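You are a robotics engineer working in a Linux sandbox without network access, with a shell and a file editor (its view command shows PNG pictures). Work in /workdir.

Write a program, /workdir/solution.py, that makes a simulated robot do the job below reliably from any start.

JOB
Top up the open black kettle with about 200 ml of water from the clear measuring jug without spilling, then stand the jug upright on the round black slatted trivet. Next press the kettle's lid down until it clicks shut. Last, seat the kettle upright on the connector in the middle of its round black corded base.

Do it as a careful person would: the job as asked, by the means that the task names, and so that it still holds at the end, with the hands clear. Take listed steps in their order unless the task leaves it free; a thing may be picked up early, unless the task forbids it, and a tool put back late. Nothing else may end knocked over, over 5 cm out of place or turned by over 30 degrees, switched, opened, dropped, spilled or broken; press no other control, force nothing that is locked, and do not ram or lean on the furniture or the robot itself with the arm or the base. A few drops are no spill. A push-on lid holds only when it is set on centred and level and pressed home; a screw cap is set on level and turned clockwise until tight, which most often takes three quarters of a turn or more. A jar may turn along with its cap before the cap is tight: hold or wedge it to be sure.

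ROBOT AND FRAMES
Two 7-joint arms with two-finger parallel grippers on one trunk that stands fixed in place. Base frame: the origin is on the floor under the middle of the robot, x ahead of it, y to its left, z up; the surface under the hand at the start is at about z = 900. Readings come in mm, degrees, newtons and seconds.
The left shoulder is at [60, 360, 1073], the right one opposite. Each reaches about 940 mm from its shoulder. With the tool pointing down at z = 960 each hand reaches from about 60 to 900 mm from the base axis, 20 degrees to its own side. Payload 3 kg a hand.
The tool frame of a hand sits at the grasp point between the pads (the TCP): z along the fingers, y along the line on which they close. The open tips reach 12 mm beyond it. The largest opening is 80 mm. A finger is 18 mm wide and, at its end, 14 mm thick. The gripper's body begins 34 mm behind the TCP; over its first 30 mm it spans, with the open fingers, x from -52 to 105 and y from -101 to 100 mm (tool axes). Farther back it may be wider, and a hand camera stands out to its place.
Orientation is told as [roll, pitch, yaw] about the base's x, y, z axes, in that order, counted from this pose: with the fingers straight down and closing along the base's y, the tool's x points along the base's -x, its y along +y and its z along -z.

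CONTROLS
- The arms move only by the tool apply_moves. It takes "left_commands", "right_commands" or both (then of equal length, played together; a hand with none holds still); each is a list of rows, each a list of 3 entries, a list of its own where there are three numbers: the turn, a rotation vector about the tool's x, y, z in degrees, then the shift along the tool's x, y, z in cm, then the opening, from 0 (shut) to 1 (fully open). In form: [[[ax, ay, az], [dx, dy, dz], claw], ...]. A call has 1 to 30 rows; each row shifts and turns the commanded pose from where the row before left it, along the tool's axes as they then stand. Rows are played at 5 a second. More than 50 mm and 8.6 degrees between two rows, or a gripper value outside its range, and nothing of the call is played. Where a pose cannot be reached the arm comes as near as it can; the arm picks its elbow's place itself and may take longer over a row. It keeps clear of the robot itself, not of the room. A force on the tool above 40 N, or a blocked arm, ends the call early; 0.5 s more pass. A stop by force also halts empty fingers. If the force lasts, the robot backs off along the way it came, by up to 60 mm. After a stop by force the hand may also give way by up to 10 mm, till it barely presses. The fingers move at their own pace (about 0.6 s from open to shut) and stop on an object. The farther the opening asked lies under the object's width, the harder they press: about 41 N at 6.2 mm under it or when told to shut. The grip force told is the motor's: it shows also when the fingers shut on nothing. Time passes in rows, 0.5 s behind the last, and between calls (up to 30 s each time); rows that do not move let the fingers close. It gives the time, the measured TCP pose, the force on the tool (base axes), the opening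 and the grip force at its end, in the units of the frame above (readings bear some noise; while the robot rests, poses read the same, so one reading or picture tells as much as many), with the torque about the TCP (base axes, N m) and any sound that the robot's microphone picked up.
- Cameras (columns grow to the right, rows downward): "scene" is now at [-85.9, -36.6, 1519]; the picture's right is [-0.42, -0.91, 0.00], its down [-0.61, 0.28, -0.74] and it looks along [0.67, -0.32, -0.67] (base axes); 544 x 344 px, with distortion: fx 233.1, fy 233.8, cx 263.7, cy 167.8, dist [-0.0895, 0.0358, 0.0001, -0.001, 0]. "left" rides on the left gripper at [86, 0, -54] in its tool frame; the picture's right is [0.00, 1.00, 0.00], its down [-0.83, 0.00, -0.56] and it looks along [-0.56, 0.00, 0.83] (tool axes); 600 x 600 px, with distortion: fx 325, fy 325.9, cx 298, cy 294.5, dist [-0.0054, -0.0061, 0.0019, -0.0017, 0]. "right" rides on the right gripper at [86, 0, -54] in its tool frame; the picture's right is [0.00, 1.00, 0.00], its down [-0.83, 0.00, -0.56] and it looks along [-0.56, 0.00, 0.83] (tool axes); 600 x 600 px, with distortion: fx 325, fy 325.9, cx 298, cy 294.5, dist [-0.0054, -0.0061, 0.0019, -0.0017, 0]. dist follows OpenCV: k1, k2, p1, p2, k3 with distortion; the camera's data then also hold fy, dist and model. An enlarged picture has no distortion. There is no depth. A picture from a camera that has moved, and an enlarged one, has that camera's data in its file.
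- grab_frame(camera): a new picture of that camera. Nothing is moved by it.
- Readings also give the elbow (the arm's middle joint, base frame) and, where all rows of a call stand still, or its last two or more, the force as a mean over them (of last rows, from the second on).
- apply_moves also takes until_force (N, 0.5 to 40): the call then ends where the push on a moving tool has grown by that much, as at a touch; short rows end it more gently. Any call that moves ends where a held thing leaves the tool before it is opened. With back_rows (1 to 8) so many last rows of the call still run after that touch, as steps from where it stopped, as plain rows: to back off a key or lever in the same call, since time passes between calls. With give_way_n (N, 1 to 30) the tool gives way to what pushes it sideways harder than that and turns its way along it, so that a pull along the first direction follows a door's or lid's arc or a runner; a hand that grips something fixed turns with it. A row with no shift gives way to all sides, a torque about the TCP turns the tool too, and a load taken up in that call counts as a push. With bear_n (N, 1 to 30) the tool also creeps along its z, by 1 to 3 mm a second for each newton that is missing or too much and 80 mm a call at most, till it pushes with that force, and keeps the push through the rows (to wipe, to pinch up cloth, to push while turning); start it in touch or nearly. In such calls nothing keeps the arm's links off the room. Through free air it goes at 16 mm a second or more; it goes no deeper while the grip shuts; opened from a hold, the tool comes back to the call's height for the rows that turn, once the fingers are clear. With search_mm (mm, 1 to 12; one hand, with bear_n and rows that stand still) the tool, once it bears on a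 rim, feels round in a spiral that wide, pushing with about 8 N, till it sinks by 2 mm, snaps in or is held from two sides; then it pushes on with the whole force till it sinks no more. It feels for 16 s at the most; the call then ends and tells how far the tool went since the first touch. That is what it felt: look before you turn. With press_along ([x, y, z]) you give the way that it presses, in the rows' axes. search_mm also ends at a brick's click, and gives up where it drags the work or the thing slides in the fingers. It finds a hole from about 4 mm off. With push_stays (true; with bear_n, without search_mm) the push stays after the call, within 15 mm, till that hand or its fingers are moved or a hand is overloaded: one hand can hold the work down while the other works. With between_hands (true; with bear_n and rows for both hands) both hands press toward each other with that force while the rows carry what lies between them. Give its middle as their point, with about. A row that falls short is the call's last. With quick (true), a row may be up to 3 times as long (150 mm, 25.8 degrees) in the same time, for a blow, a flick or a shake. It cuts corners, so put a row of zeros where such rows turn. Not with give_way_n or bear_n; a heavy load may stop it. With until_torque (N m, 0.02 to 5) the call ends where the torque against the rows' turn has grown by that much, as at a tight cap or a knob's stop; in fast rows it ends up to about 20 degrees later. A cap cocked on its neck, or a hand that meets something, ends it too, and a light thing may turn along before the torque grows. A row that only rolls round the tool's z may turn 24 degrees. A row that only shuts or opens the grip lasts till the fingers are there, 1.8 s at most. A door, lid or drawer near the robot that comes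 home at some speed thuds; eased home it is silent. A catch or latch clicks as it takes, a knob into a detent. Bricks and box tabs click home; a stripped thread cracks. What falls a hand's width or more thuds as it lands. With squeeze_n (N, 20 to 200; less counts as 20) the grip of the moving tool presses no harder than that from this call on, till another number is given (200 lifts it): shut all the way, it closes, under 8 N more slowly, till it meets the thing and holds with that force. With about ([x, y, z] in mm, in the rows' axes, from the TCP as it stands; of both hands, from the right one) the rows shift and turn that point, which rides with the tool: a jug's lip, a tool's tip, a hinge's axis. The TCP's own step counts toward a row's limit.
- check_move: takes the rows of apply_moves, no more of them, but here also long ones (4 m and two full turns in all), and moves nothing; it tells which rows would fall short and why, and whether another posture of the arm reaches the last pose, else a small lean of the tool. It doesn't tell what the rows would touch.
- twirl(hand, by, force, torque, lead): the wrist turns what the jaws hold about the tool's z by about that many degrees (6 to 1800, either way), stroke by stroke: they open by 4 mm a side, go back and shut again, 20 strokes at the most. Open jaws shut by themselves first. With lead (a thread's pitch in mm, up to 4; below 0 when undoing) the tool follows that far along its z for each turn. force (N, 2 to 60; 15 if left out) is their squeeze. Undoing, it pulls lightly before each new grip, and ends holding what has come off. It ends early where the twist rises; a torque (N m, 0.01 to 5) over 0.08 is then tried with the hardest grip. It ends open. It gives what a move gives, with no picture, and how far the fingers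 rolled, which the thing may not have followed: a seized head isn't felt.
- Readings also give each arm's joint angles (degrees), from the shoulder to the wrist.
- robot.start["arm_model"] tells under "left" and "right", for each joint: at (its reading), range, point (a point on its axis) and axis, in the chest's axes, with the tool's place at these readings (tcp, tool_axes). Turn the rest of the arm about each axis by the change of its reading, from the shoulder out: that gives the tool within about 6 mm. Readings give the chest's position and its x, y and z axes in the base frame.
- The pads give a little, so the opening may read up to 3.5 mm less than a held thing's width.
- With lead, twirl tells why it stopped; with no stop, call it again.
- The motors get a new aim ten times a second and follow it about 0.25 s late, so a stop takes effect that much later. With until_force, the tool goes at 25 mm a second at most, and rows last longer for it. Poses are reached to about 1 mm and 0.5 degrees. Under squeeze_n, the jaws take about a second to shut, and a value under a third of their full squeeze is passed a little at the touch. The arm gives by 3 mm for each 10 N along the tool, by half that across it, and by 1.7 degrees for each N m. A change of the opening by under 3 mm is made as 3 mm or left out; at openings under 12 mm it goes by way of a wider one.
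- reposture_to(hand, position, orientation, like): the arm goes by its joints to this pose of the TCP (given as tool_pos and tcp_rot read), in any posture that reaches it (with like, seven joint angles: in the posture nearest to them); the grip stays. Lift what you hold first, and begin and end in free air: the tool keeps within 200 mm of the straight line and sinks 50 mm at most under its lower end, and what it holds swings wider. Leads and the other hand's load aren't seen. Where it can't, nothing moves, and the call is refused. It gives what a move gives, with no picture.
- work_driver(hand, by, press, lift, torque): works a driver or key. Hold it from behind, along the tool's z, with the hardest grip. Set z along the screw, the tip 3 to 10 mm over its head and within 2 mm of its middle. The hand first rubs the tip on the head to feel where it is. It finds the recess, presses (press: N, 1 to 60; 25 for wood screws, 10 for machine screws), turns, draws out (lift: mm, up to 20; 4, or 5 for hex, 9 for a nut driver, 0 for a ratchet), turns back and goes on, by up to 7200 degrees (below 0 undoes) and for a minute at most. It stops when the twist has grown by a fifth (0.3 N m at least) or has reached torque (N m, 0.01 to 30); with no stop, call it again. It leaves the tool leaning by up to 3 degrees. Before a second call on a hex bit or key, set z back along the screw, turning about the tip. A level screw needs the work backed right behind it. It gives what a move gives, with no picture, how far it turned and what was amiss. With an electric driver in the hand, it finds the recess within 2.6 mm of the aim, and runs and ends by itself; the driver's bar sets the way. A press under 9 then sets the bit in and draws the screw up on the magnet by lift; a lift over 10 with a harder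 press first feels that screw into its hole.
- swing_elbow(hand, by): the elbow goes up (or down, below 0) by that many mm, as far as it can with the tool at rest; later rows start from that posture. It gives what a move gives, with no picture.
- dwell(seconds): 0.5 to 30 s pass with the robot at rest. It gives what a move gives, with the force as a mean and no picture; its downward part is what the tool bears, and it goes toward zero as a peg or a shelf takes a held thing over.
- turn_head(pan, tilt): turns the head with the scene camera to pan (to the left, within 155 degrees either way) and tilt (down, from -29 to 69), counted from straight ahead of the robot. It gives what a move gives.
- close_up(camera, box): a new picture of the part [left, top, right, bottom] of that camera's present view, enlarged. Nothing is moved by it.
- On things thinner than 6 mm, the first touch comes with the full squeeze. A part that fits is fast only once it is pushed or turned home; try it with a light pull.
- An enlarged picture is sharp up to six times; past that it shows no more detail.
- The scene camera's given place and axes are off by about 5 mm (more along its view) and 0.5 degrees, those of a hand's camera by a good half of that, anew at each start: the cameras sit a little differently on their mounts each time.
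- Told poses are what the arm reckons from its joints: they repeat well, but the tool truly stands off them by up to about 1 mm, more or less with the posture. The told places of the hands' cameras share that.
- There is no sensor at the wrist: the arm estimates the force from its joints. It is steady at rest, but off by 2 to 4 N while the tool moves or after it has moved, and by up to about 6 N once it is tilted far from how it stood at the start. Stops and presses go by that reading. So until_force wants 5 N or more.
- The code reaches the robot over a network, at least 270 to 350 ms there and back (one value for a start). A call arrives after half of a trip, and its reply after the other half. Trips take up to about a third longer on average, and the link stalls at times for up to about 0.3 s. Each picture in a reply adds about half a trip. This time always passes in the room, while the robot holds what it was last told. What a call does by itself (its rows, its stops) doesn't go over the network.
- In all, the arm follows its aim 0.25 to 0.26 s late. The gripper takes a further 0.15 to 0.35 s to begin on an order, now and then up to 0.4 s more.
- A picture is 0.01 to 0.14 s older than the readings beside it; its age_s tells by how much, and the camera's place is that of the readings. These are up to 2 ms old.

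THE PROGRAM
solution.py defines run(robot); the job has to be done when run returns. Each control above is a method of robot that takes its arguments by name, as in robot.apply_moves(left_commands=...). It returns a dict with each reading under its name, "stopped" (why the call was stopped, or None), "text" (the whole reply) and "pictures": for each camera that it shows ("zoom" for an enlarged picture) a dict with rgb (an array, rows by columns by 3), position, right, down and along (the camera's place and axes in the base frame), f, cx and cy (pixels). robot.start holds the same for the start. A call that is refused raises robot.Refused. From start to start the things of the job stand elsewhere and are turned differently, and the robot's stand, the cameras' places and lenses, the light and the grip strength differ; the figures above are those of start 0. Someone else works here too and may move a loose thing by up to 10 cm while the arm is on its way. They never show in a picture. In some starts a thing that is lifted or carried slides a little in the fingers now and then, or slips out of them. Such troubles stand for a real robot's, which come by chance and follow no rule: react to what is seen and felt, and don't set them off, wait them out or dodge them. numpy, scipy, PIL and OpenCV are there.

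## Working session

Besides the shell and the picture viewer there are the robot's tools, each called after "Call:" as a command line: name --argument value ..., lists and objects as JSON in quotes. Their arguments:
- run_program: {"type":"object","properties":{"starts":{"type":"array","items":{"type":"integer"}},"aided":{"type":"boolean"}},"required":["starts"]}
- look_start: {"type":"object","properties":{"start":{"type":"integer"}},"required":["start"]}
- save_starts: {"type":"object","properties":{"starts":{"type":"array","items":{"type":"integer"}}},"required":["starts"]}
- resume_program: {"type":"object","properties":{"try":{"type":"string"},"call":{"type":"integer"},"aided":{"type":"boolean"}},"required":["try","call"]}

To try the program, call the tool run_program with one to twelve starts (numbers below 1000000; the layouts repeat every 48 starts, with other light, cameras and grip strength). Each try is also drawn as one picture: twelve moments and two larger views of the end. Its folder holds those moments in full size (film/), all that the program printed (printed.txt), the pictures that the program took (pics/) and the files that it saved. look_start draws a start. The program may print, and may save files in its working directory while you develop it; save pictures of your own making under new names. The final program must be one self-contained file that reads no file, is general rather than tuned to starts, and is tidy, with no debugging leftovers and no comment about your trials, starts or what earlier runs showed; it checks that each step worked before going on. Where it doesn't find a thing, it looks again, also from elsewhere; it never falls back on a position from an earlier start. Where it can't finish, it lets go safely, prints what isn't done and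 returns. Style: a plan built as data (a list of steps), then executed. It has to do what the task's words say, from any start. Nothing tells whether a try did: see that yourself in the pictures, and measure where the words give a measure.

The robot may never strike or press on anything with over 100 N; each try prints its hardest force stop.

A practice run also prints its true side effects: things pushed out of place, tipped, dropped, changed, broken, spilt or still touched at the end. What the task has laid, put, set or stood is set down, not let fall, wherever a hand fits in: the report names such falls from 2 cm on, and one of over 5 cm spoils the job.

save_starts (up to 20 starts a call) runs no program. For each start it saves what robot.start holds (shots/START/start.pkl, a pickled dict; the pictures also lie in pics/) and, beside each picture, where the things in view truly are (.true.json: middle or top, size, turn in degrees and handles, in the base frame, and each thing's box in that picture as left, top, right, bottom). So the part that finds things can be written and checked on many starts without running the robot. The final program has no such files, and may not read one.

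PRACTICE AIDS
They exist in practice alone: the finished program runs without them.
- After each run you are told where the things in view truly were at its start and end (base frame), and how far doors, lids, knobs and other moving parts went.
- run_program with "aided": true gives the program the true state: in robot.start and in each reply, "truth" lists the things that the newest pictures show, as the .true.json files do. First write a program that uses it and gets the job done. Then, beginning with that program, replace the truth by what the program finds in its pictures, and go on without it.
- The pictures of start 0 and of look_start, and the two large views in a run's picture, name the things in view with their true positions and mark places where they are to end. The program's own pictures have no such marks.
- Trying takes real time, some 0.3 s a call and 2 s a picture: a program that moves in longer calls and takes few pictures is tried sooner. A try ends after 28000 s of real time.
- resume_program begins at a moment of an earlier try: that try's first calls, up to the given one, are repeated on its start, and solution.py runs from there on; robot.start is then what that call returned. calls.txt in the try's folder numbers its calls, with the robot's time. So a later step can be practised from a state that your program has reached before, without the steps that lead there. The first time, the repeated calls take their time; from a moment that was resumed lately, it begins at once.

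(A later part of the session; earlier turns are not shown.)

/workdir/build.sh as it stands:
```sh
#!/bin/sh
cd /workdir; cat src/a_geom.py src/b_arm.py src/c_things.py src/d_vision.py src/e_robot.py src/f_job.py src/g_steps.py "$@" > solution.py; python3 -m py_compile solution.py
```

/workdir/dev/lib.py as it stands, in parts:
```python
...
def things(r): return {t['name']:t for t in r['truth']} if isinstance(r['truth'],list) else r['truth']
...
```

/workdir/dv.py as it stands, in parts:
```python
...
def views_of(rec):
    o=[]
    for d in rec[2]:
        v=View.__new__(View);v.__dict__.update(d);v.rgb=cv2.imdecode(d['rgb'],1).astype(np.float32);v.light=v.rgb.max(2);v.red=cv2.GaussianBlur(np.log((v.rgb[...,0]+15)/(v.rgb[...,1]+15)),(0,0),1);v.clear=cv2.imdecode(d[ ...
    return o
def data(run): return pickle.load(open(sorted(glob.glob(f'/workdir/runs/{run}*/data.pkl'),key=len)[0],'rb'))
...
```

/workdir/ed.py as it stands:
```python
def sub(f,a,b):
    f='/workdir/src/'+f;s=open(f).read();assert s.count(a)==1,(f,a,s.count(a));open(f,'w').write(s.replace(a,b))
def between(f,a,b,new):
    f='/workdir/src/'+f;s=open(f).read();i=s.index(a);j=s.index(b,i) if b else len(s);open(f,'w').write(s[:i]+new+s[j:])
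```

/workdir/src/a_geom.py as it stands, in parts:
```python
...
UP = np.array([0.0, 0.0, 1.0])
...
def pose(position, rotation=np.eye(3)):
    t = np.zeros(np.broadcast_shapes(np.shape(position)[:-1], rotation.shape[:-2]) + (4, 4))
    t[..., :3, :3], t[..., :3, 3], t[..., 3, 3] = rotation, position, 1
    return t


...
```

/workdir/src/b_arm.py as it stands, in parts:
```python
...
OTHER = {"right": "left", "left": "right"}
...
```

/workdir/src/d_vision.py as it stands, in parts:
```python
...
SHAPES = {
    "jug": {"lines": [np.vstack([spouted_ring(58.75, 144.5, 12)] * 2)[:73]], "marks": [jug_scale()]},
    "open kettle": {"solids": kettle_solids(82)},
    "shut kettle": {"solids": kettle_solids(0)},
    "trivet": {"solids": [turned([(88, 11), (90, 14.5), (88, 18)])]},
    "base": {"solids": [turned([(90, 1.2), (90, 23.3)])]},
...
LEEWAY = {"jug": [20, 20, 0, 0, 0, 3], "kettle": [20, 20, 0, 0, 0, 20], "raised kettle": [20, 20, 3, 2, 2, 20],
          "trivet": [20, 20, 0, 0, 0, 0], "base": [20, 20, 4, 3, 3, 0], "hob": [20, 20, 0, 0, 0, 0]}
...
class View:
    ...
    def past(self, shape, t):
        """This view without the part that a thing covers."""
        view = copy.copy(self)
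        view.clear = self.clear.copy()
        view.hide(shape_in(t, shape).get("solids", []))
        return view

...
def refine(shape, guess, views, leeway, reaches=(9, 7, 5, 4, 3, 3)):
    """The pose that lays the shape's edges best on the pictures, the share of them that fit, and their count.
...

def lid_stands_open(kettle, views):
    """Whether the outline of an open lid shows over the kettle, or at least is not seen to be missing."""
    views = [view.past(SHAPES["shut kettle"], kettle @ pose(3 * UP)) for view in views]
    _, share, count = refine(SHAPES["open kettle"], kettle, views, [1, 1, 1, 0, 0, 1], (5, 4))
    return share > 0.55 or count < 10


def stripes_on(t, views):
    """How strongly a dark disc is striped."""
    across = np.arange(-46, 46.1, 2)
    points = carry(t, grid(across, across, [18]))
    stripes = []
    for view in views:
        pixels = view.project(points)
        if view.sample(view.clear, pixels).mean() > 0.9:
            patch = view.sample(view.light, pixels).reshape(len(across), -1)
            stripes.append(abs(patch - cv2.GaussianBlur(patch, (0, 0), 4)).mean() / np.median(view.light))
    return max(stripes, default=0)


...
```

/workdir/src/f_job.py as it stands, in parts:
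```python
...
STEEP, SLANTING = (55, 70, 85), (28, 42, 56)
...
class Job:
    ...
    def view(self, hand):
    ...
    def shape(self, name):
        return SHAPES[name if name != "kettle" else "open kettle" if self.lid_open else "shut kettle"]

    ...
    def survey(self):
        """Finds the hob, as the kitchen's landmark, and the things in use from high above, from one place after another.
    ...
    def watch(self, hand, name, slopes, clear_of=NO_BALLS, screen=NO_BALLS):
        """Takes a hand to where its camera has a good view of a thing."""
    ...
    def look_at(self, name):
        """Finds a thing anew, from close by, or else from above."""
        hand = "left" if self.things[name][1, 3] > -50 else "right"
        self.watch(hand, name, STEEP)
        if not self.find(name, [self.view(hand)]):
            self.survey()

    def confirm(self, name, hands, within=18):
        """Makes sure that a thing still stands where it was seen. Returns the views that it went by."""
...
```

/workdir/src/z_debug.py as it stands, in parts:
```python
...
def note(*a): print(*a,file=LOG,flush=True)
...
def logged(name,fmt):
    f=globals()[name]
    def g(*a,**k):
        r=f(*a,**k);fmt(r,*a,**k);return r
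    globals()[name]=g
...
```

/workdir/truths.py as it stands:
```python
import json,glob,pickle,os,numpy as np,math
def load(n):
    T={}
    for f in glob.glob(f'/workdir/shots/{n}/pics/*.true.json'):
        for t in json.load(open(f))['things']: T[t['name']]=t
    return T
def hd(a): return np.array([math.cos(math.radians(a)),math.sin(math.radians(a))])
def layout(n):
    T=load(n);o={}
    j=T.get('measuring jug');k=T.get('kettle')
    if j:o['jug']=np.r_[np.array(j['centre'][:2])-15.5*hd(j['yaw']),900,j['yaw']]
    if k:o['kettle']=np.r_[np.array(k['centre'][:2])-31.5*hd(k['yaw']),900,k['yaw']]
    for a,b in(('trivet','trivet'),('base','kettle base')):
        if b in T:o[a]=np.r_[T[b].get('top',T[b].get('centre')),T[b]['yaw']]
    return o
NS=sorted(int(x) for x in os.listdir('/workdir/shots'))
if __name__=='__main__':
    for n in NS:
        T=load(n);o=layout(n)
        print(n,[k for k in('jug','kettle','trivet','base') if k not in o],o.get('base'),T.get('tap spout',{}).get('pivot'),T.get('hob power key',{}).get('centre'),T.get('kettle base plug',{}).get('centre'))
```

```bash
cd /workdir && cat src/e_robot.py src/f_job.py
```

```text
# ---------------------------------------------------------------- the robot

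class Body:
    """The robot's moves, each checked for having come about."""

    def __init__(self, robot):
        self.robot, self.reply = robot, robot.start
        self.claw = {"left": 1.0, "right": 1.0}

    def call(self, name, **arguments):
        try:
            reply = getattr(self.robot, name)(**arguments)
        except self.robot.Refused as refusal:
            raise Trouble(f"{name} was refused: {refusal}")
        if "left_tool_pos" in reply:
            self.reply = reply
        return reply

    def joints(self, hand):
        return np.array(self.reply[hand + "_joint angles"], float)

    def tool(self, hand):
        turn = Rotation.from_euler("xyz", self.reply[hand + "_tcp_rot"], degrees=True).as_matrix()
        return pose(self.reply[hand + "_tool_pos"], turn @ TOOL_DOWN)

    def width(self, hand):
        return self.reply[hand + "_grip_width"]

    def grips(self, hand):
        return self.claw[hand] == 0 and self.width(hand) > 4

    def play(self, hand, tools, **options):
        """Plays one row for each tool pose. Returns whether a touch that was asked for ended it."""
        chain = np.array([self.tool(hand), *tools])
        rows = [[turn_between(np.eye(4), d).tolist(), (d[:3, 3] / 10).tolist(), self.claw[hand]]
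                for d in np.linalg.inv(chain[:-1]) @ chain[1:]]
        for i in range(0, len(rows), 30):
            reply = self.call("apply_moves", **{hand + "_commands": rows[i:i + 30]}, **options)
            if "out of reach" in reply["text"]:
                raise Trouble(f"the {hand} hand fell short")
            if reply["stopped"]:
                if "until_force" in options and "asked" in reply["text"]:
                    return True
                raise Trouble(f"the {hand} hand was stopped: {reply['stopped']}")
        return False

    def follow(self, hand, grip, places, speed=25.0, **options):
        """Takes the frame that the tool rides on through places, at up to `speed` mm a row."""
        start = self.tool(hand) @ np.linalg.inv(grip)
        points = np.vstack([place_of(start), places])
        points[0, 3] = points[1, 3] + wrap(points[0, 3] - points[1, 3])
        fine = np.vstack([points[:1]] + [np.linspace(a, b, 25)[1:] for a, b in zip(points, points[1:])])
        tools = pose_at(fine) @ grip
        shifts = np.linalg.norm(np.diff(tools[:, :3, 3], axis=0), axis=1)
        turns = np.linalg.norm(np.diff(fine[:, 3:], axis=0), axis=1)
        along = np.r_[0, np.cumsum(np.maximum(shifts, 5.5 * turns) + 1e-9)]
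        roll = turn_between(pose_at(points[0]), start)
        count = math.ceil(max(along[-1], 5.5 * np.linalg.norm(roll)) / speed) + 2
        calls = math.ceil(count / 28)
        count = math.ceil(count / calls) + 2
        pace = np.minimum(np.minimum(np.arange(1, count + 1), np.arange(count, 0, -1)), 3)
        for k in range(calls):
            share = (k + np.cumsum(pace) / pace.sum()) / calls
            frames = pose_at(np.column_stack([np.interp(share * along[-1], along, c) for c in fine.T]))
            frames[:, :3, :3] = frames[:, :3, :3] @ Rotation.from_rotvec(np.outer(1 - share, roll), True).as_matrix()
            if self.play(hand, frames @ grip, **options):
                return True
        return False

    def shift(self, hand, by, speed=15.0, **options):
        count = math.ceil(np.linalg.norm(by) / speed)
        return self.play(hand, [pose(by * (i + 1) / count) @ self.tool(hand) for i in range(count)], **options)

    def set_claw(self, hand, opening):
        self.claw[hand] = opening
        self.play(hand, [self.tool(hand)] * 2)

    def take_posture(self, room, *goals):
        """Goes to the first of some postures that there is a way to. Returns whether it got to one."""
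        paths = (room.path(self.joints(room.hand), goal) for goal in goals)
        return any(path and all(self.swing(room.hand, q) for q in path) for path in paths)

    def swing(self, hand, goal):
        """Moves the joints straight to a posture, in stretches short enough to keep to that line."""
        start = self.joints(hand)
        for q in np.linspace(start, goal, math.ceil(abs(goal - start).max() / 45 - 0.02) + 1)[1:]:
            tool = tool_at(hand, q)
            angles = Rotation.from_matrix(tool[:3, :3] @ TOOL_DOWN).as_euler("xyz", degrees=True)
            try:
                reply = self.call("reposture_to", hand=hand, position=tool[:3, 3].tolist(), orientation=angles.tolist(),
                                  like=q.tolist())
            except Trouble:
                return False
            if reply["stopped"]:
                raise Trouble(f"the {hand} arm was stopped: {reply['stopped']}")
            if math.dist(links(self.joints(hand))[1], links(q)[1]) > 80:
                return False
        return True


# ---------------------------------------------------------------- the job

Approach = namedtuple("Approach", "name hand grip route")
REST = np.array([-40.0, -25, 0, 110, 0, 95, 0])
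SURVEYS = [{"right": (340, -290, 1400), "left": (370, 150, 1430)},
           {"right": (400, -150, 1420), "left": (500, 330, 1420)},
           {"right": (330, -420, 1380), "left": (430, 40, 1440)}]
STEEP, SLANTING = (55, 70, 85), (28, 42, 56)
DISCS = tuple(SEATS)
ROOMY = 4


def worth(approach):
    return approach.route.ease - approach.route.cost


def slid_to(slide):
    return pose_at(slide.route.ways[2][-1])


class Job:
    """What is known of the scene, and the moves that the steps are made of."""

    def __init__(self, robot):
        self.body = Body(robot)
        self.mounts, self.things = {}, {}
        self.hob = None
        self.in_use = ["kettle", "jug", "trivet", "base"]
        self.lid_open = True
        self.hand = self.held = self.taken = self.grip = None
        self.first_fill = None

    # Looking

    def view(self, hand):
        picture = self.body.call("grab_frame", camera=hand)["pictures"][hand]
        if hand not in self.mounts:
            self.mounts[hand] = true_mount([picture, self.body.robot.start["pictures"][hand]], self.body.width(hand))
        view = View(picture, self.mounts[hand])
        view.hide([carry(self.body.tool(hand), solid) for solid in hand_solids(self.body.width(hand))])
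        view.hide_balls(self.arm(OTHER[hand]))
        return view

    def shape(self, name):
        return SHAPES[name if name != "kettle" else "open kettle" if self.lid_open else "shut kettle"]

    def fits(self, name, views, anywhere=False):
        """Fits of a thing, the likeliest first, on the whole worktop or round where it was last seen."""
        shape, leeway = self.shape(name), LEEWAY[name]
        if anywhere:
            fits = search(shape, leeway, views, *(WORKTOP + self.hob[:2]), COUNTER)
        else:
            was = pose([*self.things[name][:2, 3], COUNTER]) if name in DISCS else self.things[name]
            if name == "kettle" and was[2, 3] > COUNTER + 8:
                leeway, views = LEEWAY["raised kettle"], [view.past(SHAPES["base"], self.things["base"]) for view in views]
            unmoved = settle(shape, leeway, was, views)
            fits = sorted([unmoved, *search(shape, leeway, views, was[:2, 3] - 120, was[:2, 3] + 120, was[2, 3])],
                          key=lambda fit: merit(fit) + 0.1 * (fit is unmoved), reverse=True)
        return [(t, share, count) for t, share, count in fits
                if (t[0, 3] < self.hob[0] or t[1, 3] > self.hob[1]) and t[2, 3] > COUNTER - 3
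                and (name not in DISCS or (stripes_on(t, views) > 0.06) == (name == "trivet"))]

    def find(self, name, views, anywhere=False):
        """Notes where a thing stands, if it is surely seen."""
        sure = [t for t, share, count in self.fits(name, views, anywhere) if share > 0.65 and count > 40]
        if sure:
            self.things[name] = sure[0]
        return bool(sure)

    def survey(self):
        """Finds the hob, as the kitchen's landmark, and the things in use from high above, from one place after another.

        Returns the last views.
        """
        missing = list(self.in_use)
        for places in SURVEYS:
            for hand, place in places.items():
                room, now = self.room(hand, self.arm(OTHER[hand])), self.body.joints(hand)
                goals = room.postures(pose(place, about(1, 12) @ TOOL_DOWN))
                self.body.take_posture(room, *sorted(goals, key=lambda q: np.linalg.norm(q - now))[:3])
            views = [self.view(hand) for hand in places]
            if self.hob is None:
                hob, share, _ = search(SHAPES["hob"], LEEWAY["hob"], views, (340, -600), (760, -100), COUNTER)[0]
                self.hob = hob[:3, 3] if share > 0.6 else None
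            if self.hob is not None:
                missing = [name for name in missing
                           if not (name in self.things and self.find(name, views) or self.find(name, views, True))]
            if not missing:
                return views
        raise Trouble("not found: " + ", ".join(missing))

    def watch(self, hand, name, slopes, clear_of=NO_BALLS, screen=NO_BALLS):
        """Takes a hand to where its camera has a good view of a thing."""
        other = self.arm(OTHER[hand])
        room = self.room(hand, np.vstack([other + [0, 0, 0, 50], clear_of]))
        height = {"jug": 100, "kettle": 130}.get(name, 20)
        lookouts = room.lookouts(self.body.joints(hand), name, carry(self.things[name], ring(80, height, 8)),
                                 [330, 450, 620], slopes, screen if len(screen) else other)
        if not self.body.take_posture(self.room(hand, other), *lookouts[:10]):
            self.rest(hand)

    def look_at(self, name):
        """Finds a thing anew, from close by, or else from above."""
        hand = "left" if self.things[name][1, 3] > -50 else "right"
        self.watch(hand, name, STEEP)
        if not self.find(name, [self.view(hand)]):
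            self.survey()

    def confirm(self, name, hands, within=18):
        """Makes sure that a thing still stands where it was seen. Returns the views that it went by."""
        views = [self.view(hand) for hand in hands]
        for t, share, _ in self.fits(name, views)[:1]:
            if share > 0.4 and apart(t, self.things[name]) < within:
                self.things[name] = t
                return views
        raise Trouble(f"the {name} is not where it was")

    def stays(self, name):
        """Whether the thing that the load is meant for shows no sign of having been moved. If it was, notes where to."""
        views, was = [self.view(OTHER[self.hand]).past(self.shape(self.held), self.load())], self.things[name]
        t, share, count = refine(self.shape(name), was, views, [4, 4, 0, 0, 0, 0 if name in DISCS else 2])
        if share > 0.7 and count > 60 and apart(t, was) > 7:
            self.things[name] = t
        elif share < 0.5 and count > 25 and not self.find(name, views) and share < 0.25:
            raise Trouble(f"the {name} is not where it was")
        return apart(was, self.things[name]) < 7

    def feel_grip(self, needed=True):
        """Measures how the held thing lies in the fingers. Returns the holding hand's view."""
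        if not self.body.grips(self.hand):
            raise Trouble(f"the {self.held} is not in the hand")
        views = [self.view(hand) for hand in ([self.hand] if self.held == "jug" else [self.hand, OTHER[self.hand]])]
        tool = self.body.tool(self.hand)
        t, share = in_hand(self.shape(self.held), self.held, self.taken, self.grip, tool, views)
        if share > 0.25:
            self.grip = np.linalg.inv(t) @ tool
        elif needed:
            raise Trouble(f"the {self.held} is not to be seen in the hand")
        return views[0]

    def check_grip(self):
        """Measures how the held thing lies in the fingers, and makes sure that it is not on its way out of them."""
        self.feel_grip()
        if math.dist(self.grip[:3, 3], self.taken[:3, 3]) > 9:
            raise Trouble(f"the {self.held} has slid in the fingers")

    def kettle_in_seat(self):
        """The kettle's pose in the seat of the base, which it may have pushed a little, as seen from two sides."""
        for hand in OTHER:
            self.watch(hand, "kettle", SLANTING)
        views = [view.past(self.shape("kettle"), self.things["kettle"]) for view in self.confirm("kettle", list(OTHER), 50)]
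        base, share, count = refine(SHAPES["base"], self.things["base"], views, [8, 8, 0, 0, 0, 0], (14, 9, 7, 5, 4, 3))
        if share > 0.6 and count > 30:
            self.things["base"] = base
        return np.linalg.inv(seat_on(self.things, "base")) @ self.things["kettle"]

    # Planning

    def arm(self, hand):
        return swept_by(hand, self.body.joints(hand)[None])

    def room(self, hand, other_arm=NO_BALLS, things=None):
        things = things or {name: t for name, t in self.things.items() if name != self.held}
        if self.held and self.hand != hand:
            things = {**things, self.held: self.load()}
        return Room(hand, room_posts(things, self.lid_open), room_blocks(self.hob), other_arm)

    def load(self):
        return self.body.tool(self.hand) @ np.linalg.inv(self.grip)

    def approaches(self, name, hands, grips, legs_for, lift, things):
        """Hands, grips and routes to take a thing and go on by the legs for that grip, the best first."""
        found = []
        for hand in hands:
            room = self.room(hand, things=things)
            for grip in grips:
                first = backed(place_of(things[name]), grip, REACH_IN)
                found += [Approach(name, hand, grip, route)
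                          for route in routes(room, room.postures(pose_at(first) @ grip, [name]), first,
                                              taking_legs(name, grip, lift) + legs_for(grip))]
        return sorted(found, key=worth, reverse=True)

    def for_pouring(self, things):
        return self.approaches("jug", ["right"], POURING_GRIPS, lambda grip: pouring_legs(things, swivelled(grip, 12)),
                               HOVER, things)

    def for_standing(self, things):
        return self.approaches("jug", list(OTHER), SLIDING_GRIPS["jug"], lambda grip: trivet_legs(things, grip), HOVER, things)

    def for_seating(self, things):
        return self.approaches("kettle", ["left"], CARRYING_GRIPS, lambda grip: seating_legs(things, grip), HOVER, things)

    def slides(self, name):
        """A few different ways to slide a thing toward where it is handy."""
        def legs_for(grip):
            return sliding_legs(name, grip, lambda p: ways_to_handy(name, self.hob, p), lambda p: awkwardness(name, self.hob, p))

        chosen = []
        for slide in self.approaches(name, list(OTHER), SLIDING_GRIPS[name], legs_for, 0, self.things):
            if all(apart(slid_to(slide), slid_to(other)) > 50 for other in chosen):
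                chosen.append(slide)
        return chosen[:8]

    def arrange(self, names, approaches_for):
        """Slides things about, if need be, until there is a roomy approach. Returns the approaches that there are then."""
        def ease(approaches):
            return min(approaches[0].route.ease, ROOMY + 2) if approaches else 0

        def promise(slide):
            before, after = self.things[slide.name], slid_to(slide)
            gain = awkwardness(slide.name, self.hob, place_of(before)) - awkwardness(slide.name, self.hob, place_of(after))
            return 10 * (ease(approaches_for({**self.things, slide.name: after})) - ease(now)) + gain + slide.route.ease / 2

        now = approaches_for(self.things)
        for _ in range(5):
            if ease(now) > ROOMY:
                break
            slides = [slide for name in names for slide in self.slides(name)]
            promises = [promise(slide) for slide in slides]
            if max(promises, default=0) < 10:
                break
            self.slide(slides[np.argmax(promises)])
            now = approaches_for(self.things)
        return now

    # Moving

    def rest(self, hand):
        if not self.body.take_posture(self.room(hand, self.arm(OTHER[hand])), REST, REST + [25, 15, 0, 0, 0, 0, 0]):
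            raise Trouble(f"no free way for the {hand} arm")

    def make_way(self, hand, swept):
        """Gets the other arm out of the way of this one."""
        if gap_to_balls(self.arm(OTHER[hand]), swept) < 50:
            self.rest(OTHER[hand])

    def go(self, hand, route, legs):
        """Brings an arm to the start of a route, with the other one clear of its first legs."""
        self.make_way(hand, swept_by(hand, np.vstack(route.trail[:legs + 1])))
        for in_the_way in (OTHER[hand], hand, None):
            if self.body.take_posture(self.room(hand, self.arm(OTHER[hand])), route.trail[0][0]):
                return
            if in_the_way:
                self.rest(in_the_way)
        raise Trouble(f"no free way for the {hand} arm")

    def reach(self, approaches):
        """Brings an open hand before a thing's handle, and has a last look at the thing. Returns that hand's view."""
        if not approaches:
            raise Trouble("it is out of reach")
        name, hand, grip, route = approaches[0]
        self.body.set_claw(hand, 0.7)
        self.go(hand, route, 2)
        if name == "kettle":
            self.watch(OTHER[hand], name, SLANTING, swept_by(hand, np.vstack(route.trail[:3])))
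        views = self.confirm(name, [hand, OTHER[hand]] if name == "kettle" else [hand])
        self.hand, self.taken, self.grip = hand, grip, grip
        return views[0]

    def take(self, name, lift):
        """Grips the thing that the hand has reached for, and lifts it a little."""
        place = place_of(self.things[name])
        self.body.follow(self.hand, self.grip, [backed(place, self.grip, REACH_IN - 10), place], 15)
        self.body.set_claw(self.hand, 0.0)
        if not 4 < self.body.width(self.hand) < 32:
            raise Trouble(f"the fingers missed the {name}'s handle")
        self.held = name
        self.body.follow(self.hand, self.grip, [moved(place, lift * UP)], 8)

    def plan(self, legs):
        """The route with the load that suits all the legs, or at least the first two."""
        room, q = self.room(self.hand), self.body.joints(self.hand)
        slack = 12 - room.ease(q, legs[0].touching, self.held, legs[0].load, legs[0].bulk)
        for count in (len(legs), 2):
            for route in routes(room, [q], place_of(self.load()), legs[:count], -4, slack):
                return route
        raise Trouble(f"no free way with the {self.held}")

    def advance(self, legs):
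        """Follows the first of the legs."""
        route = self.plan(legs)
        self.make_way(self.hand, swept_by(self.hand, np.vstack(route.trail[:3]), legs[0].load))
        self.body.follow(self.hand, self.grip, [place_of(self.load()), *route.ways[0]], 15)

    def bring(self, legs_for, goal):
        """Brings the load to another thing, which the free hand watches, as it may be moved meanwhile."""
        for _ in range(4):
            legs = legs_for(self.things, self.grip)
            trail = self.plan(legs).trail
            self.watch(OTHER[self.hand], goal, SLANTING,
                       swept_by(self.hand, np.vstack(trail[:3]), legs[0].load) + [0, 0, 0, 20],
                       swept_by(self.hand, trail[1][-1:], legs[0].load))
            if self.stays(goal):
                self.advance(legs_for(self.things, self.grip))
                if self.stays(goal):
                    return
        raise Trouble(f"the {goal} does not stay in its place")

    def set_down(self, seat):
        """Lowers the load, square to a seat, until it is borne, and lets go. Returns how high over the seat it stayed."""
        for height in (26, 17):
            self.feel_grip(needed=False)
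            place = np.r_[seat[:3, 3], place_of(self.load())[3], 0]
            seated = seat @ pose([0, 0, 0], about(2, place[3] - place_of(seat)[3]))
            self.body.follow(self.hand, np.linalg.inv(pose_at(place)) @ seated @ self.grip, [moved(place, height * UP)], 8)
        self.body.shift(self.hand, -(height + SETTLING[self.held]) * UP, 1.5, until_force=13)
        over = self.load()[2, 3] - seat[2, 3]
        if over > 14:
            self.body.shift(self.hand, 30 * UP, 5)
            raise Trouble(f"something is in the way under the {self.held}")
        self.things[self.held] = seated
        self.let_go()
        return over

    def let_go(self):
        """Opens the fingers and draws them back. Until they are clear of the handle, the hand counts as engaged."""
        self.held = None
        self.body.set_claw(self.hand, 0.7)
        tool = self.body.tool(self.hand)
        try:
            self.body.shift(self.hand, -REACH_IN * tool[:3, 2])
        except Trouble:
            if math.dist(self.body.tool(self.hand)[:3, 3], tool[:3, 3]) < REACH_IN / 2:
                raise
        self.hand = None

    def slide(self, approach):
        """Slides a thing over the counter, with its handle raised a little."""
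        name, (start,), (goal,) = approach.name, *approach.route.ways[1:3]
        self.reach([approach])
        self.take(name, 4)
        self.advance(sliding_legs(name, self.grip, lambda p: [[np.r_[goal[:2], p[2], p[3] + goal[3] - start[3], 0]]]))
        self.put_down()
        self.look_at(name)

    def put_down(self):
        """Lets a thing sink back to the height that it was taken from, and lets go."""
        place = place_of(self.load()) * [1, 1, 0, 1, 0] + self.things[self.held][2, 3] * np.r_[UP, 0, 0]
        self.body.follow(self.hand, self.grip, [place], 3)
        self.things[self.held] = pose_at(place)
        self.let_go()

    def free_hands(self):
        """Puts what is held back where it was taken from, unless it is only being slid."""
        if self.held and self.body.grips(self.hand):
            home = self.things[self.held]
            off = self.load()[:3, 3] - home[:3, 3]
            if off[2] > 10 and math.hypot(*off[:2]) > 55:
                self.advance(placing_legs(self.held, home[:3, 3], self.grip, DISCS))
                self.set_down(home)
            else:
                self.put_down()
        if self.hand:
            self.let_go()
```

```bash
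cd /workdir && cat src/g_steps.py; cat src/x3.py; cat src/z_debug.py
```

```text
# ---------------------------------------------------------------- the steps

WANTED = 200.0
ATTEMPTS = 5


def find_things(job):
    views = job.survey()
    job.lid_open = lid_stands_open(job.things["kettle"], views)


def reach_lid(job, over, turns, legs_for):
    """Brings a hand, pointing down, to a point over the kettle. Returns that hand and its ways on from there."""
    kettle, found = job.things["kettle"], []
    for hand, turn in itertools.product(OTHER, turns):
        room = Room(hand, room_posts(job.things, False), room_blocks(job.hob))
        first = place_of(kettle @ pose_at([*over, turn, 0]))
        starts = job.room(hand).postures(pose_at(first) @ LID_GRIP, count=6)
        found += [Approach("kettle", hand, LID_GRIP, route) for route in routes(room, starts, first, legs_for(kettle))]
    if not found:
        raise Trouble("the lid is out of reach")
    _, hand, _, route = max(found, key=lambda a: worth(a) - 0.01 * math.dist(a.route.trail[0][0], job.body.joints(a.hand)))
    job.go(hand, route, len(route.ways))
    job.watch(OTHER[hand], "kettle", SLANTING, swept_by(hand, np.vstack(route.trail)))
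    job.confirm("kettle", list(OTHER))
    job.hand = hand
    return hand, [part.ways(route.place)[0] for part in legs_for(job.things["kettle"])]


def open_lid(job):
    """The lid should stand open. If it has fallen shut, it is lifted by its knob."""
    if job.lid_open:
        return
    hand, (down, arc, _) = reach_lid(job, (-12, 0, 290), [0], opening_legs)
    job.body.follow(hand, LID_GRIP, down, 10)
    job.body.set_claw(hand, 0.0)
    if not job.body.grips(hand) or job.body.follow(hand, LID_GRIP, arc, 5, until_force=12):
        raise Trouble("the lid does not come up")
    job.let_go()
    job.lid_open = True
    job.look_at("kettle")
    job.lid_open = lid_stands_open(job.things["kettle"], [job.view(hand) for hand in OTHER])
    if not job.lid_open:
        raise Trouble("the lid does not stay open")


def tip_jug(job, tilt):
    """Tips the jug over the kettle, and back. Returns the water that the tilt it got to has left in it."""
    kettle, yaw = job.things["kettle"], place_of(job.load())[3]

    def tip(tilts, speed):
        job.body.follow(job.hand, job.grip, [pouring_place(kettle, yaw, t) for t in tilts], speed)

    job.check_grip()
    try:
        tip([20, 35, 44], 20)
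        for aim in (50, tilt - 3, tilt):
            job.feel_grip()
            tip(np.linspace(place_of(job.load())[4], aim, 4)[1:], 4)
        job.body.call("dwell", seconds=4)
        job.feel_grip()
        return np.interp(place_of(job.load())[4], *STAYS_IN_JUG)
    finally:
        if job.body.grips(job.hand):
            tip([48], 15)
            job.body.call("dwell", seconds=1)
            tip([35, 20], 20)


def pour(job):
    view = job.reach(job.arrange(["jug", "kettle"], job.for_pouring))
    if job.first_fill is None:
        fill, clearness = water_in(job.things["jug"], view, WANTED - 30, 3 * WANTED)
        if clearness < 0.1:
            raise Trouble("the water level is not to be seen")
        job.first_fill = fill
    job.take("jug", HOVER)
    job.check_grip()
    rest = aim = max(job.first_fill - WANTED, 0)
    for _ in range(3):
        job.bring(pouring_legs, "kettle")
        expected = tip_jug(job, np.interp(aim, *STAYS_IN_JUG[::-1, ::-1]))
        job.advance(gauging_legs(job.things, job.grip))
        job.body.call("dwell", seconds=2)
        view = job.feel_grip()
        seen, clearness = water_in(job.load(), view, 0, job.first_fill + 30)
        left = max(expected, seen) if clearness > 0.2 else expected
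        if left < rest + 30:
            print(f"Poured about {job.first_fill - left:.0f} ml.")
            return
        aim = max(expected - (left - rest), 0)
    raise Trouble("too little water has left the jug")


def stand_jug(job):
    if job.held != "jug":
        job.reach(job.arrange(["jug"], job.for_standing))
        job.take("jug", HOVER)
        job.check_grip()
    hand = job.hand
    job.bring(trivet_legs, "trivet")
    job.set_down(seat_on(job.things, "trivet"))
    job.confirm("jug", [hand, OTHER[hand]])
    job.in_use = ["kettle", "base"]


def shut_lid(job):
    body = job.body
    hand, (down, swing, press, up) = reach_lid(job, (105, 0, 370), range(0, 360, 45), shutting_legs)
    body.set_claw(hand, 0.0)
    body.follow(hand, LID_GRIP, down, 15)
    body.follow(hand, LID_GRIP, swing, 6)
    body.call("dwell", seconds=1)
    pressed = body.follow(hand, LID_GRIP, press, 4, until_force=10)
    job.lid_open = not pressed or body.tool(hand)[2, 3] - job.things["kettle"][2, 3] > 243
    body.follow(hand, LID_GRIP, up, 15)
    job.let_go()
    if job.lid_open:
        raise Trouble("the lid did not shut")


def seat_kettle(job):
    if "base" in job.in_use:
        job.look_at("base")
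    job.reach(job.arrange(["kettle"], job.for_seating))
    job.take("kettle", HOVER)
    job.feel_grip()
    job.bring(seating_legs, "base")
    over = job.set_down(seat_on(job.things, "base"))
    job.in_use = ["kettle"]
    in_seat = job.kettle_in_seat()
    job.in_use = []
    if math.hypot(*in_seat[:2, 3]) > 7:
        raise Trouble("the kettle stands off the middle of its base")
    if (over + in_seat[2, 3]) / 2 > 5.5 or lean(in_seat) > 6:
        raise Trouble("the kettle does not sink onto the connector")


def clear_hands(job):
    for hand in OTHER:
        job.rest(hand)


PLAN = [
    ("find the jug, the kettle, the trivet and the base", find_things),
    ("have the kettle's lid open", open_lid),
    ("pour 200 ml from the jug into the kettle", pour),
    ("stand the jug on the trivet", stand_jug),
    ("press the kettle's lid shut", shut_lid),
    ("seat the kettle on its base", seat_kettle),
    ("take the hands clear", clear_hands),
]


def attempt(job, what, *actions):
    """Does some actions in turn. Returns whether they all worked."""
    try:
        for action in actions:
            action(job)
    except Trouble as trouble:
        print(f"Trouble while trying to {what}: {trouble}.")
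        return False
    return True


def run(robot):
    job = Job(robot)
    for i, (what, step) in enumerate(PLAN):
        tries = [[step]] + [[Job.free_hands, Job.survey, step]] * (ATTEMPTS - 1)
        if not any(attempt(job, what, *actions) for actions in tries):
            attempt(job, "let go safely", Job.free_hands, clear_hands)
            print("Not done: " + "; ".join(what for what, _ in PLAN[i:-1]) + ".")
            return
    print("Done.")

PLAN[2:]=[("x",lambda j:0)]
ATTEMPTS=1


# ---- dev only
import pickle,time as _time
np.set_printoptions(suppress=True,precision=1,linewidth=200)
LOG=open('log.txt','w');DATA=[];_J=[]
def note(*a): print(*a,file=LOG,flush=True)
def true_things(r):
    T={t['name']:t for t in r.get('truth',[])};o={}
    for n,k,off in(('jug','measuring jug',15.5),('kettle','kettle',31.5)):
        if k in T: o[n]=np.r_[np.array(T[k]['centre'][:2])-off*heading(T[k]['yaw'])[:2],T[k]['foot_top_z'][0],T[k]['yaw'],T[k]['tilt']]
    for n,k in(('trivet','trivet'),('base','kettle base')):
        if k in T: o[n]=np.r_[T[k].get('top',T[k].get('centre')),0,0]
    return o
TRUTH={}
_call=Body.call
def call(self,name,**a):
    try: r=_call(self,name,**a)
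    except Trouble as e:
        note('   ! refused',name,str(e)[-60:],a.get('hand'),self.joints(a.get('hand','left')),'->',np.array(a.get('like',0)),np.array(a.get('position',0)),'other',self.joints(OTHER[a.get('hand','left')]));raise
    if name=='grab_frame': TRUTH.update(true_things(r))
    elif r.get('stopped') or 'heard' in r['text'] or 'out of reach' in r['text']: note('   !',name,r.get('stopped'),[l[:200] for l in r['text'].split('\n') if 'heard' in l or 'reach' in l])
    if name=='reposture_to':
        d=self.joints(a['hand'])-a['like']
        if abs(d).max()>8: note('   ! posture off',np.array(a['like']),d)
    CALLS[0]+=1
    return r
CALLS=[0];Body.call=call
def logged(name,fmt):
    f=globals()[name]
    def g(*a,**k):
        r=f(*a,**k);fmt(r,*a,**k);return r
    globals()[name]=g
def shname(sh): return next((k for k,v in SHAPES.items() if v is sh),'?')
def f_search(r,sh,lee,views,*a):
    n=shname(sh).split()[-1];note('  search',shname(sh),' | '.join('%s %.2f %d'%(place_of(t)[[0,1,3]] if n!='base' else np.r_[t[:3,3],lean(t)],s,c) for t,s,c in r[:2]),'err',(place_of(r[0][0])-TRUTH[n])[[0,1,3]] if n in TRUTH else '')
    keep('search',shname(sh),views,r[0][0],TRUTH.get(n))
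def f_hand(r,sh,nm,grip,last,tool,views):
    n=shname(sh).split()[-1];P=pose(grip[:3,3]);d=np.linalg.inv(tool@np.linalg.inv(grip)@P)@r[0]@P
    note('  in_hand',n,place_of(r[0]),'roll %.1f'%math.degrees(math.asin(r[0][2,1])),'%.2f'%r[1],'moved',np.r_[d[:3,3],turn_between(np.eye(4),d)],'true',TRUTH.get(n))
    keep('hand',shname(sh),views,r[0],grip,tool)
def keep(kind,sh,views,t,*more):
    DATA.append((kind,sh,[dict(v.__dict__,rgb=cv2.imencode('.jpg',v.rgb.astype(np.uint8),[1,97])[1],light=None,red=None,clear=cv2.imencode('.png',v.clear)[1]) for v in views],t,*more));note('     #%d call %d'%(len(DATA)-1,CALLS[0]))
_refine=refine
def refine(sh,g,views,leeway,*a):
    r=_refine(sh,g,views,leeway,*a)
    if list(leeway)==[3,3,2,2,2,1]: note('  seated',place_of(r[0]),'lean %.1f'%lean(r[0]),'%.2f %d'%r[1:],'base',_J[0].things['base'][:2,3],'true',TRUTH.get('kettle'),TRUTH.get('base'))
    if list(leeway)[:2]==[4,4]: note('   still',shname(sh),'%.2f %d'%r[1:],'by %.1f'%apart(g,r[0]));keep('stays',shname(sh),views,r[0])
    return r
logged('search',f_search);logged('in_hand',f_hand)
def f_water(r,t,v,a,b): note('  water %.0f %.2f'%r,'in %.0f..%.0f'%(a,b))
_water=water_in;logged('water_in',f_water)
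def method(name,fmt):
    f=getattr(Job,name)
    def g(self,*a,**k):
        t=_time.time();r=f(self,*a,**k);fmt(self,r,_time.time()-t,*a,**k);return r
    setattr(Job,name,g)
def fa(r): return (r.name,r.hand,r.grip[:3,3].round().tolist(),r.grip[:3,2].round(1).tolist(),'ease %.1f cost %.1f'%(r.route.ease,r.route.cost),r.route.place.round().tolist())
method('arrange',lambda s,r,t,names,*a,**k:note('  arranged',names,'%.1fs'%t,r and fa(r[0])))
method('slide',lambda s,r,t,a:note('  slid',fa(a),'to',place_of(slid_to(a)),'is',place_of(s.things[a.name])))
method('take',lambda s,r,t,*a:note('  took',s.held,s.body.width(s.hand),s.body.reply[s.hand+'_grasp_force'],'F',s.body.reply[s.hand+'_ft_force']))
method('stays',lambda s,r,t,n:note('  stays',n,r,place_of(s.things[n])[[0,1,3]],'true',TRUTH.get(n)))
method('confirm',lambda s,r,t,n,*a:note('  confirmed',n,place_of(s.things[n]),'true',TRUTH.get(n)))
method('advance',lambda s,r,t,*a,**k:note('  advanced',place_of(s.load()),s.body.joints(s.hand).round(),'w',s.body.width(s.hand)))
method('set_down',lambda s,r,t,*a:note('  set down over %.1f'%r))
method('kettle_in_seat',lambda s,r,t:note('  seated',r[:3,3],'lean %.1f'%lean(r),'kettle',place_of(s.things['kettle']),'base',s.things['base'][:3,3],'true',TRUTH.get('kettle'),TRUTH.get('base')))
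logged('lid_stands_open',lambda r,*a:note('  lid open',r))
method('watch',lambda s,r,t,h,n,*a:note('  watch',h,n,s.body.tool(h)[:3,3].round(),'%.1fs'%t))
def wrapstep(what,step):
    def g(job):
        _J[:]=[job];note('==',what,'t',job.body.reply['t'],'call',CALLS[0])
        try: return step(job)
        except Trouble as e: note('TROUBLE',e,'call',CALLS[0]);raise
    return what,g
_lg=Job.let_go
def lg(s): note('  let go',place_of(s.load()) if s.held else '','F',s.body.reply[s.hand+'_ft_force'],'call',CALLS[0]);_lg(s)
Job.let_go=lg
PLAN[:]=[wrapstep(*p) for p in PLAN]
_run=run
def run(robot):
    try: _run(robot)
    finally: pickle.dump(DATA,open('data.pkl','wb'));note('end t',_J[0].body.reply['t'])
```

```bash
cd /workdir && ls runs | tail -30; cat runs/036_start33/log.txt; cat dv.py; cat tl.py; cat sm.sh lg.sh; ls runs/036_start33 runs/036_start33/pics
```

```text
029_start92
030_start110
030_start111
030_start112
030_start114
030_start117
030_start118
030_start119
030_start121
030_start123
030_start124
030_start126
030_start127
031_start121
032_start121
033_start128
033_start131
033_start132
033_start134
033_start137
033_start138
033_start139
033_start141
033_start142
033_start143
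033_start165
033_start169
034_start128
035_start13
036_start33
== find the jug, the kettle, the trivet and the base t 0.0 call 0
  search hob [ 450.8 -352.5    0. ] 0.57 218 | [ 663.8 -352.5    0. ] 0.44 184 err 
     #0 call 4
  search hob [ 450.6 -352.5    0. ] 0.75 122 | [451.1 -51.8  -0. ] 0.39 305 err 
     #1 call 8
  search open kettle [252.6 231.1 -61.3] 0.75 273 | [231.9 218.5 -48.8] 0.48 283 err [ 1.4 -0.2 -1.3]
     #2 call 8
  search jug [ 239.2 -114.3   62.1] 0.73 88 | [ 461.  -139.9  -87.5] 0.70 66 err [-0.3 -0.7  1.1]
     #3 call 8
  search trivet [ 493.9 -132.8   -0. ] 0.99 132 | [839.4 290.9  -0. ] 0.81 91 err [-0.1 -1.8 -0. ]
     #4 call 8
  search base [ 492.7 -133.4  902.1    6.4] 0.96 134 | [846.9 290.  900.5   0.5] 0.85 93 err [-353.3 -426.4    0.2]
     #5 call 8
  lid open True
== have the kettle's lid open t 10.9 call 8
end t 10.9
# usage: dv.py run idx... : overlays of kept views
exec(open('/workdir/V.py').read())
def views_of(rec):
    o=[]
    for d in rec[2]:
        v=View.__new__(View);v.__dict__.update(d);v.rgb=cv2.imdecode(d['rgb'],1).astype(np.float32);v.light=v.rgb.max(2);v.red=cv2.GaussianBlur(np.log((v.rgb[...,0]+15)/(v.rgb[...,1]+15)),(0,0),1);v.clear=cv2.imdecode(d['clear'],0);o.append(v)
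    return o
def data(run): return pickle.load(open(sorted(glob.glob(f'/workdir/runs/{run}*/data.pkl'),key=len)[0],'rb'))
if __name__=='__main__':
    D=data(sys.argv[1]);ims=[]
    for i in sys.argv[2:]:
        r=D[int(i)]
        ims+=[overlay(v,[(SHAPES[r[1]],r[3])]) for v in views_of(r)]
    sheet(ims,min(len(ims),3 if len(ims)!=4 else 2))
import sys;sys.argv=['x']
exec(open('/workdir/dv.py').read().split("if __name__")[0])
def lid_share(t,V): return refine(SHAPES['open kettle'],t,[v.past(SHAPES['shut kettle'],t@pose(3*UP)) for v in V],[1,1,1,0,0,1],(5,4))[1:]
o=[];p=[]
for f in sorted(glob.glob('runs/029*/data.pkl')+glob.glob('runs/03[03]*/data.pkl')):
    D=pickle.load(open(f,'rb'));r=[r for r in D if r[:2]==('search','open kettle')][0];o.append('%.2f/%d'%lid_share(r[3],views_of(r)))
    r=[r for r in D if r[:2]==('search','shut kettle')]
    if r: p.append('%.2f/%d'%lid_share(r[0][3],views_of(r[0])))
print(*o);print(*p)
#!/bin/sh
# short log
for f in /workdir/runs/$1*/log.txt; do echo "## $f"; grep -E 'REFEREE|water|TROUBLE|slid|seated|set down|let go|took|  ! (apply|refused)|^end|stays.*False' $f | grep -v -E 'heard: click|as much as was asked|let go  F' | cut -c1-${2:-150}; done
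#!/bin/sh
grep -v '^     #' /workdir/runs/$1*/log.txt | cut -c1-${2:-170}
runs/036_start33:
calls.txt
data.pkl
film
film.png
log.txt
pics
printed.txt
solution.py

runs/036_start33/pics:
000_left.json
000_left.png
000_right.json
000_right.png
000_scene.json
000_scene.png
003_right.json
003_right.png
004_left.json
004_left.png
009_right.json
009_right.png
010_left.json
010_left.png
```

```bash
cd /workdir && cat V.py | head -40; cat > /tmp/t.py <<'E'
import sys;sys.argv=['x']
exec(open('/workdir/dv.py').read().split("if __name__")[0])
D=data('036_start33');r=D[2];V=views_of(r);t=r[3]
def lid_share(t,V): return refine(SHAPES['open kettle'],t,[v.past(SHAPES['shut kettle'],t@pose(3*UP)) for v in V],[1,1,1,0,0,1],(5,4))[1:]
print(lid_share(t,V),[lid_share(t,[v]) for v in V])
print([refine(SHAPES[k],t,V,LEEWAY['kettle'])[1:] for k in('open kettle','shut kettle')])
E
python3 /tmp/t.py; python3 dv.py 036_start33 2
```

```text
import pickle,time,sys,glob
for f in('a_geom','b_arm','c_things','d_vision'): exec(open(f'/workdir/src/{f}.py').read())
from truths import layout,NS,load
np.set_printoptions(suppress=True,precision=1,linewidth=200)
def overlay(view,items,scale=1,reach=3,gamma=.7,box=None):
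    im=(255*(view.rgb/255).clip(0,1)**gamma).astype(np.uint8);im[view.clear==0]=im[view.clear==0]//2+np.uint8([0,0,60])
    im=cv2.resize(im,None,fx=scale,fy=scale,interpolation=cv2.INTER_CUBIC)
    for shape,t in items:
        p,n,f,c=matches(shape,t,view,reach);u=view.project(carry(t,p))
        for a,b,n_,k in zip(u,f,n,c):
            ok=k>.3 and abs((a-b)@n_)<2
            cv2.circle(im,tuple(((a+.5)*scale-.5).round().astype(int).tolist()),1,(0,255,0) if ok else (255,0,255),-1)
    return im
def sheet(ims,cols,out='v/m.png',size=None):
    if size: ims=[cv2.resize(i,size,interpolation=cv2.INTER_AREA) for i in ims]
    H=max(i.shape[0] for i in ims);W=max(i.shape[1] for i in ims)
    ims=[cv2.copyMakeBorder(i,0,H-i.shape[0],0,W-i.shape[1],0) for i in ims]
    while len(ims)%cols: ims.append(ims[0]*0)
    cv2.imwrite(out,np.vstack([np.hstack(ims[i:i+cols]) for i in range(0,len(ims),cols)])[...,::-1])
def vec(t): return np.r_[t[:3,3],turn_between(np.eye(4),t)]
(np.float64(0.1111111111111111), 9) [(np.float64(0.0), 0), (np.float64(0.1111111111111111), 9)]
[(np.float64(0.7785977859778598), 271), (np.float64(0.8254545454545454), 275)]
```

View /workdir/v/m.png

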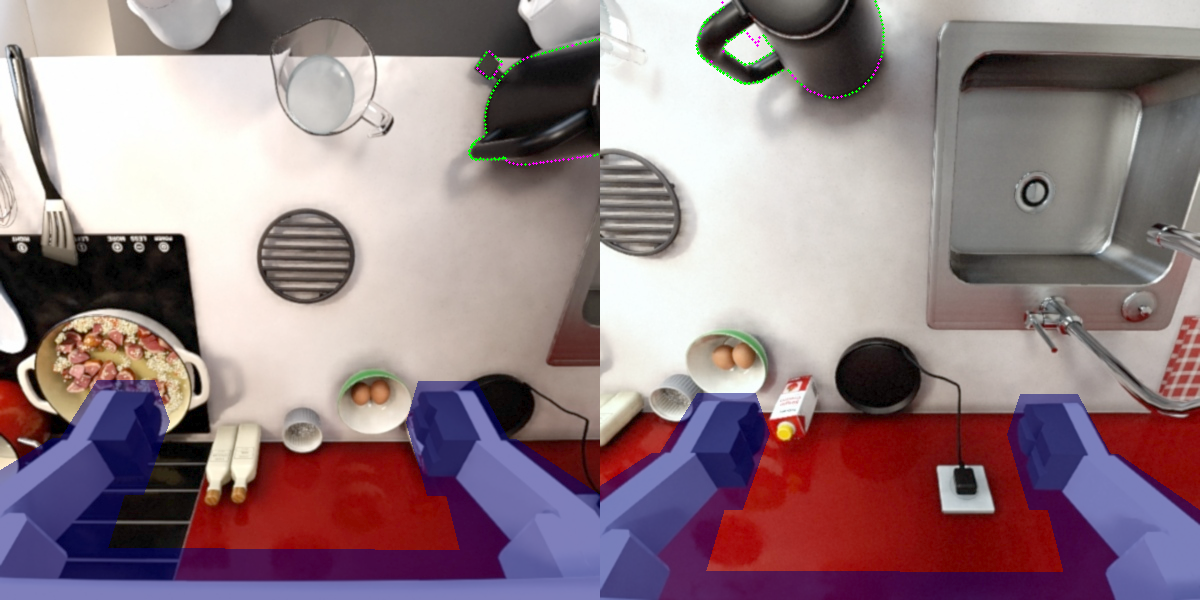

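```bash
cd /workdir && python3 tl.py; cat ed.py ed.sh; cat > /tmp/e.py <<'E'
from ed import *
E
cat runs/036_start33/printed.txt
```

```text
0.89/27 0.93/55 0.93/46 0.86/37 0.98/41 0.93/41 0.93/92 1.00/30 0.96/89 0.84/94 0.96/51 1.00/69 1.00/83 0.96/24 1.00/14 1.00/17 0.98/66 1.00/20 0.86/28 0.90/31 1.00/19 1.00/15 1.00/14 1.00/28 1.00/23 0.95/59 1.00/20 0.85/20 1.00/55 1.00/20
0.14/97 0.00/2 0.05/39 0.04/185 0.13/89 0.06/34 0.11/70 0.07/157 0.12/136 0.30/33 0.45/22 0.34/56 0.17/174 0.08/200 0.09/195 0.09/213 0.06/34 0.07/103 0.06/192 0.15/208 0.09/203 0.08/192 0.04/103 0.09/173 0.07/202 0.10/122 0.04/71 0.29/21 0.09/195
def sub(f,a,b):
    f='/workdir/src/'+f;s=open(f).read();assert s.count(a)==1,(f,a,s.count(a));open(f,'w').write(s.replace(a,b))
def between(f,a,b,new):
    f='/workdir/src/'+f;s=open(f).read();i=s.index(a);j=s.index(b,i) if b else len(s);open(f,'w').write(s[:i]+new+s[j:])
#!/bin/sh
cd /workdir; PYTHONPATH=/workdir:$PYTHONPATH OMP_NUM_THREADS=1 python3 "${1:-/tmp/e.py}"
Done.
```

```bash
cd /workdir && cat > /tmp/e.py <<'E'
from ed import *
between('d_vision.py','def lid_stands_open','def stripes_on','''def open_lid_in(views, kettle):
    """The share of an open lid's outline that shows over the kettle, and the count of its points in view."""
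    views = [view.past(SHAPES["shut kettle"], kettle @ pose(3 * UP)) for view in views]
    return refine(SHAPES["open kettle"], kettle, views, [1, 1, 1, 0, 0, 1], (5, 4))[1:]


''')
sub('g_steps.py','''    views = job.survey()
    job.lid_open = lid_stands_open(job.things["kettle"], views)
''','''    share, count = open_lid_in(job.survey(), job.things["kettle"])
    if share < 0.8 or count < 12:
        job.look_at_lid()
''')
sub('g_steps.py','''    job.lid_open = True
    job.look_at("kettle")
    job.lid_open = lid_stands_open(job.things["kettle"], [job.view(hand) for hand in OTHER])
''','''    job.look_at_lid()
''')
sub('f_job.py','''    def kettle_in_seat(self):
        """The kettle's pose in the seat of the base, which it may have pushed a little, as seen from two sides."""
        for hand in OTHER:
            self.watch(hand, "kettle", SLANTING)
        views = [view.past(self.shape("kettle"), self.things["kettle"]) for view in self.confirm("kettle", list(OTHER), 50)]
''','''    def kettle_views(self):
        """Two slanting views of the kettle, which is measured in them."""
        for hand in OTHER:
            self.watch(hand, "kettle", SLANTING)
        return self.confirm("kettle", list(OTHER), 50)

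    def look_at_lid(self):
        self.lid_open = True
        share, count = open_lid_in(self.kettle_views(), self.things["kettle"])
        self.lid_open = share > 0.55 or count < 10

    def kettle_in_seat(self):
        """The kettle's pose in the seat of the base, which it may have pushed a little."""
        views = [view.past(self.shape("kettle"), self.things["kettle"]) for view in self.kettle_views()]
''')
sub('z_debug.py',"logged('lid_stands_open',lambda r,*a:note('  lid open',r))","logged('open_lid_in',lambda r,*a:note('  lid open %.2f %d'%r))")
E
./ed.sh && ./build.sh src/x3.py src/z_debug.py
```

```text
(no output)
```

Call:
run_program --starts '[33]' --aided true

```text
start 33: the program ran to its end; ended at 105 s after 38 calls; force stops 0; side effects: none; picture: runs/037_start33/film.png
truly, at the start (base frame, mm): measuring jug middle [247.0, -100.0, 972.0], turned 61.0 degrees; kettle middle [267.0, 204.0, 998.0], turned -60.0 degrees; trivet top [494.0, -131.0, 918.0], turned -91.0 degrees; kettle lid middle [253.0, 229.0, 1099.0], turned to -0.0 degrees (shut 0.0, open 82.0); kettle base top [846.0, 293.0, 917.0], turned 46.0 degrees; tap spout middle [612.0, 640.0, 1172.0], turned to 0.0 degrees (shut 0.0, open 60.0)
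truly, at the end (base frame, mm): measuring jug middle [247.0, -100.0, 972.0], turned 61.0 degrees; kettle middle [271.0, 196.0, 998.0], turned -60.0 degrees; trivet top [494.0, -131.0, 918.0], turned -91.0 degrees; kettle lid middle [257.0, 220.0, 1099.0], turned to -0.0 degrees (shut 0.0, open 82.0); kettle base top [846.0, 293.0, 917.0], turned 46.0 degrees; tap spout middle [612.0, 640.0, 1172.0], turned to 0.0 degrees (shut 0.0, open 60.0); slotted turner middle [333.0, -570.0, 916.0], turned 0.0 degrees; whisk middle [290.0, -650.0, 926.0], turned 0.0 degrees; right zone key middle [474.0, -650.0, 905.0], slid to -0.0 (shut 0.0, open 2.0); left zone key middle [474.0, -540.0, 905.0], slid to -0.0 (shut 0.0, open 2.0); plus key middle [474.0, -475.0, 905.0], slid to -0.0 (shut 0.0, open 2.0)
truly, parts that move: kettle lid turns from 0 (shut) to 82 (open) degrees: -0 at the start, -0 to 74.9 on the way, -0 at the end; tap spout turns from 0 (shut) to 60 (open) degrees: 0 at the start, 0 to 0 on the way, 0 at the end; kettle switch turns from 0 (shut) to 14 (open) degrees: 0 at the start, 0 to 0 on the way, 0 at the end; hob power key slides from 0 (shut) to 2 (open) mm: -0 at the start, -0 to -0 on the way, -0 at the end; minus key slides from 0 (shut) to 2 (open) mm: -0 at the start, -0 to -0 on the way, -0 at the end; plus key slides from 0 (shut) to 2 (open) mm: -0 at the start, -0 to -0 on the way, -0 at the end; left zone key slides from 0 (shut) to 2 (open) mm: -0 at the start, -0 to -0 on the way, -0 at the end; top drawer unit drawer slides from 0 (shut) to 635 (open) mm: 0 at the start, 0 to 0 on the way, 0 at the end
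Trouble while trying to have the kettle's lid open: the lid does not stay open.
Not done: have the kettle's lid open.
```

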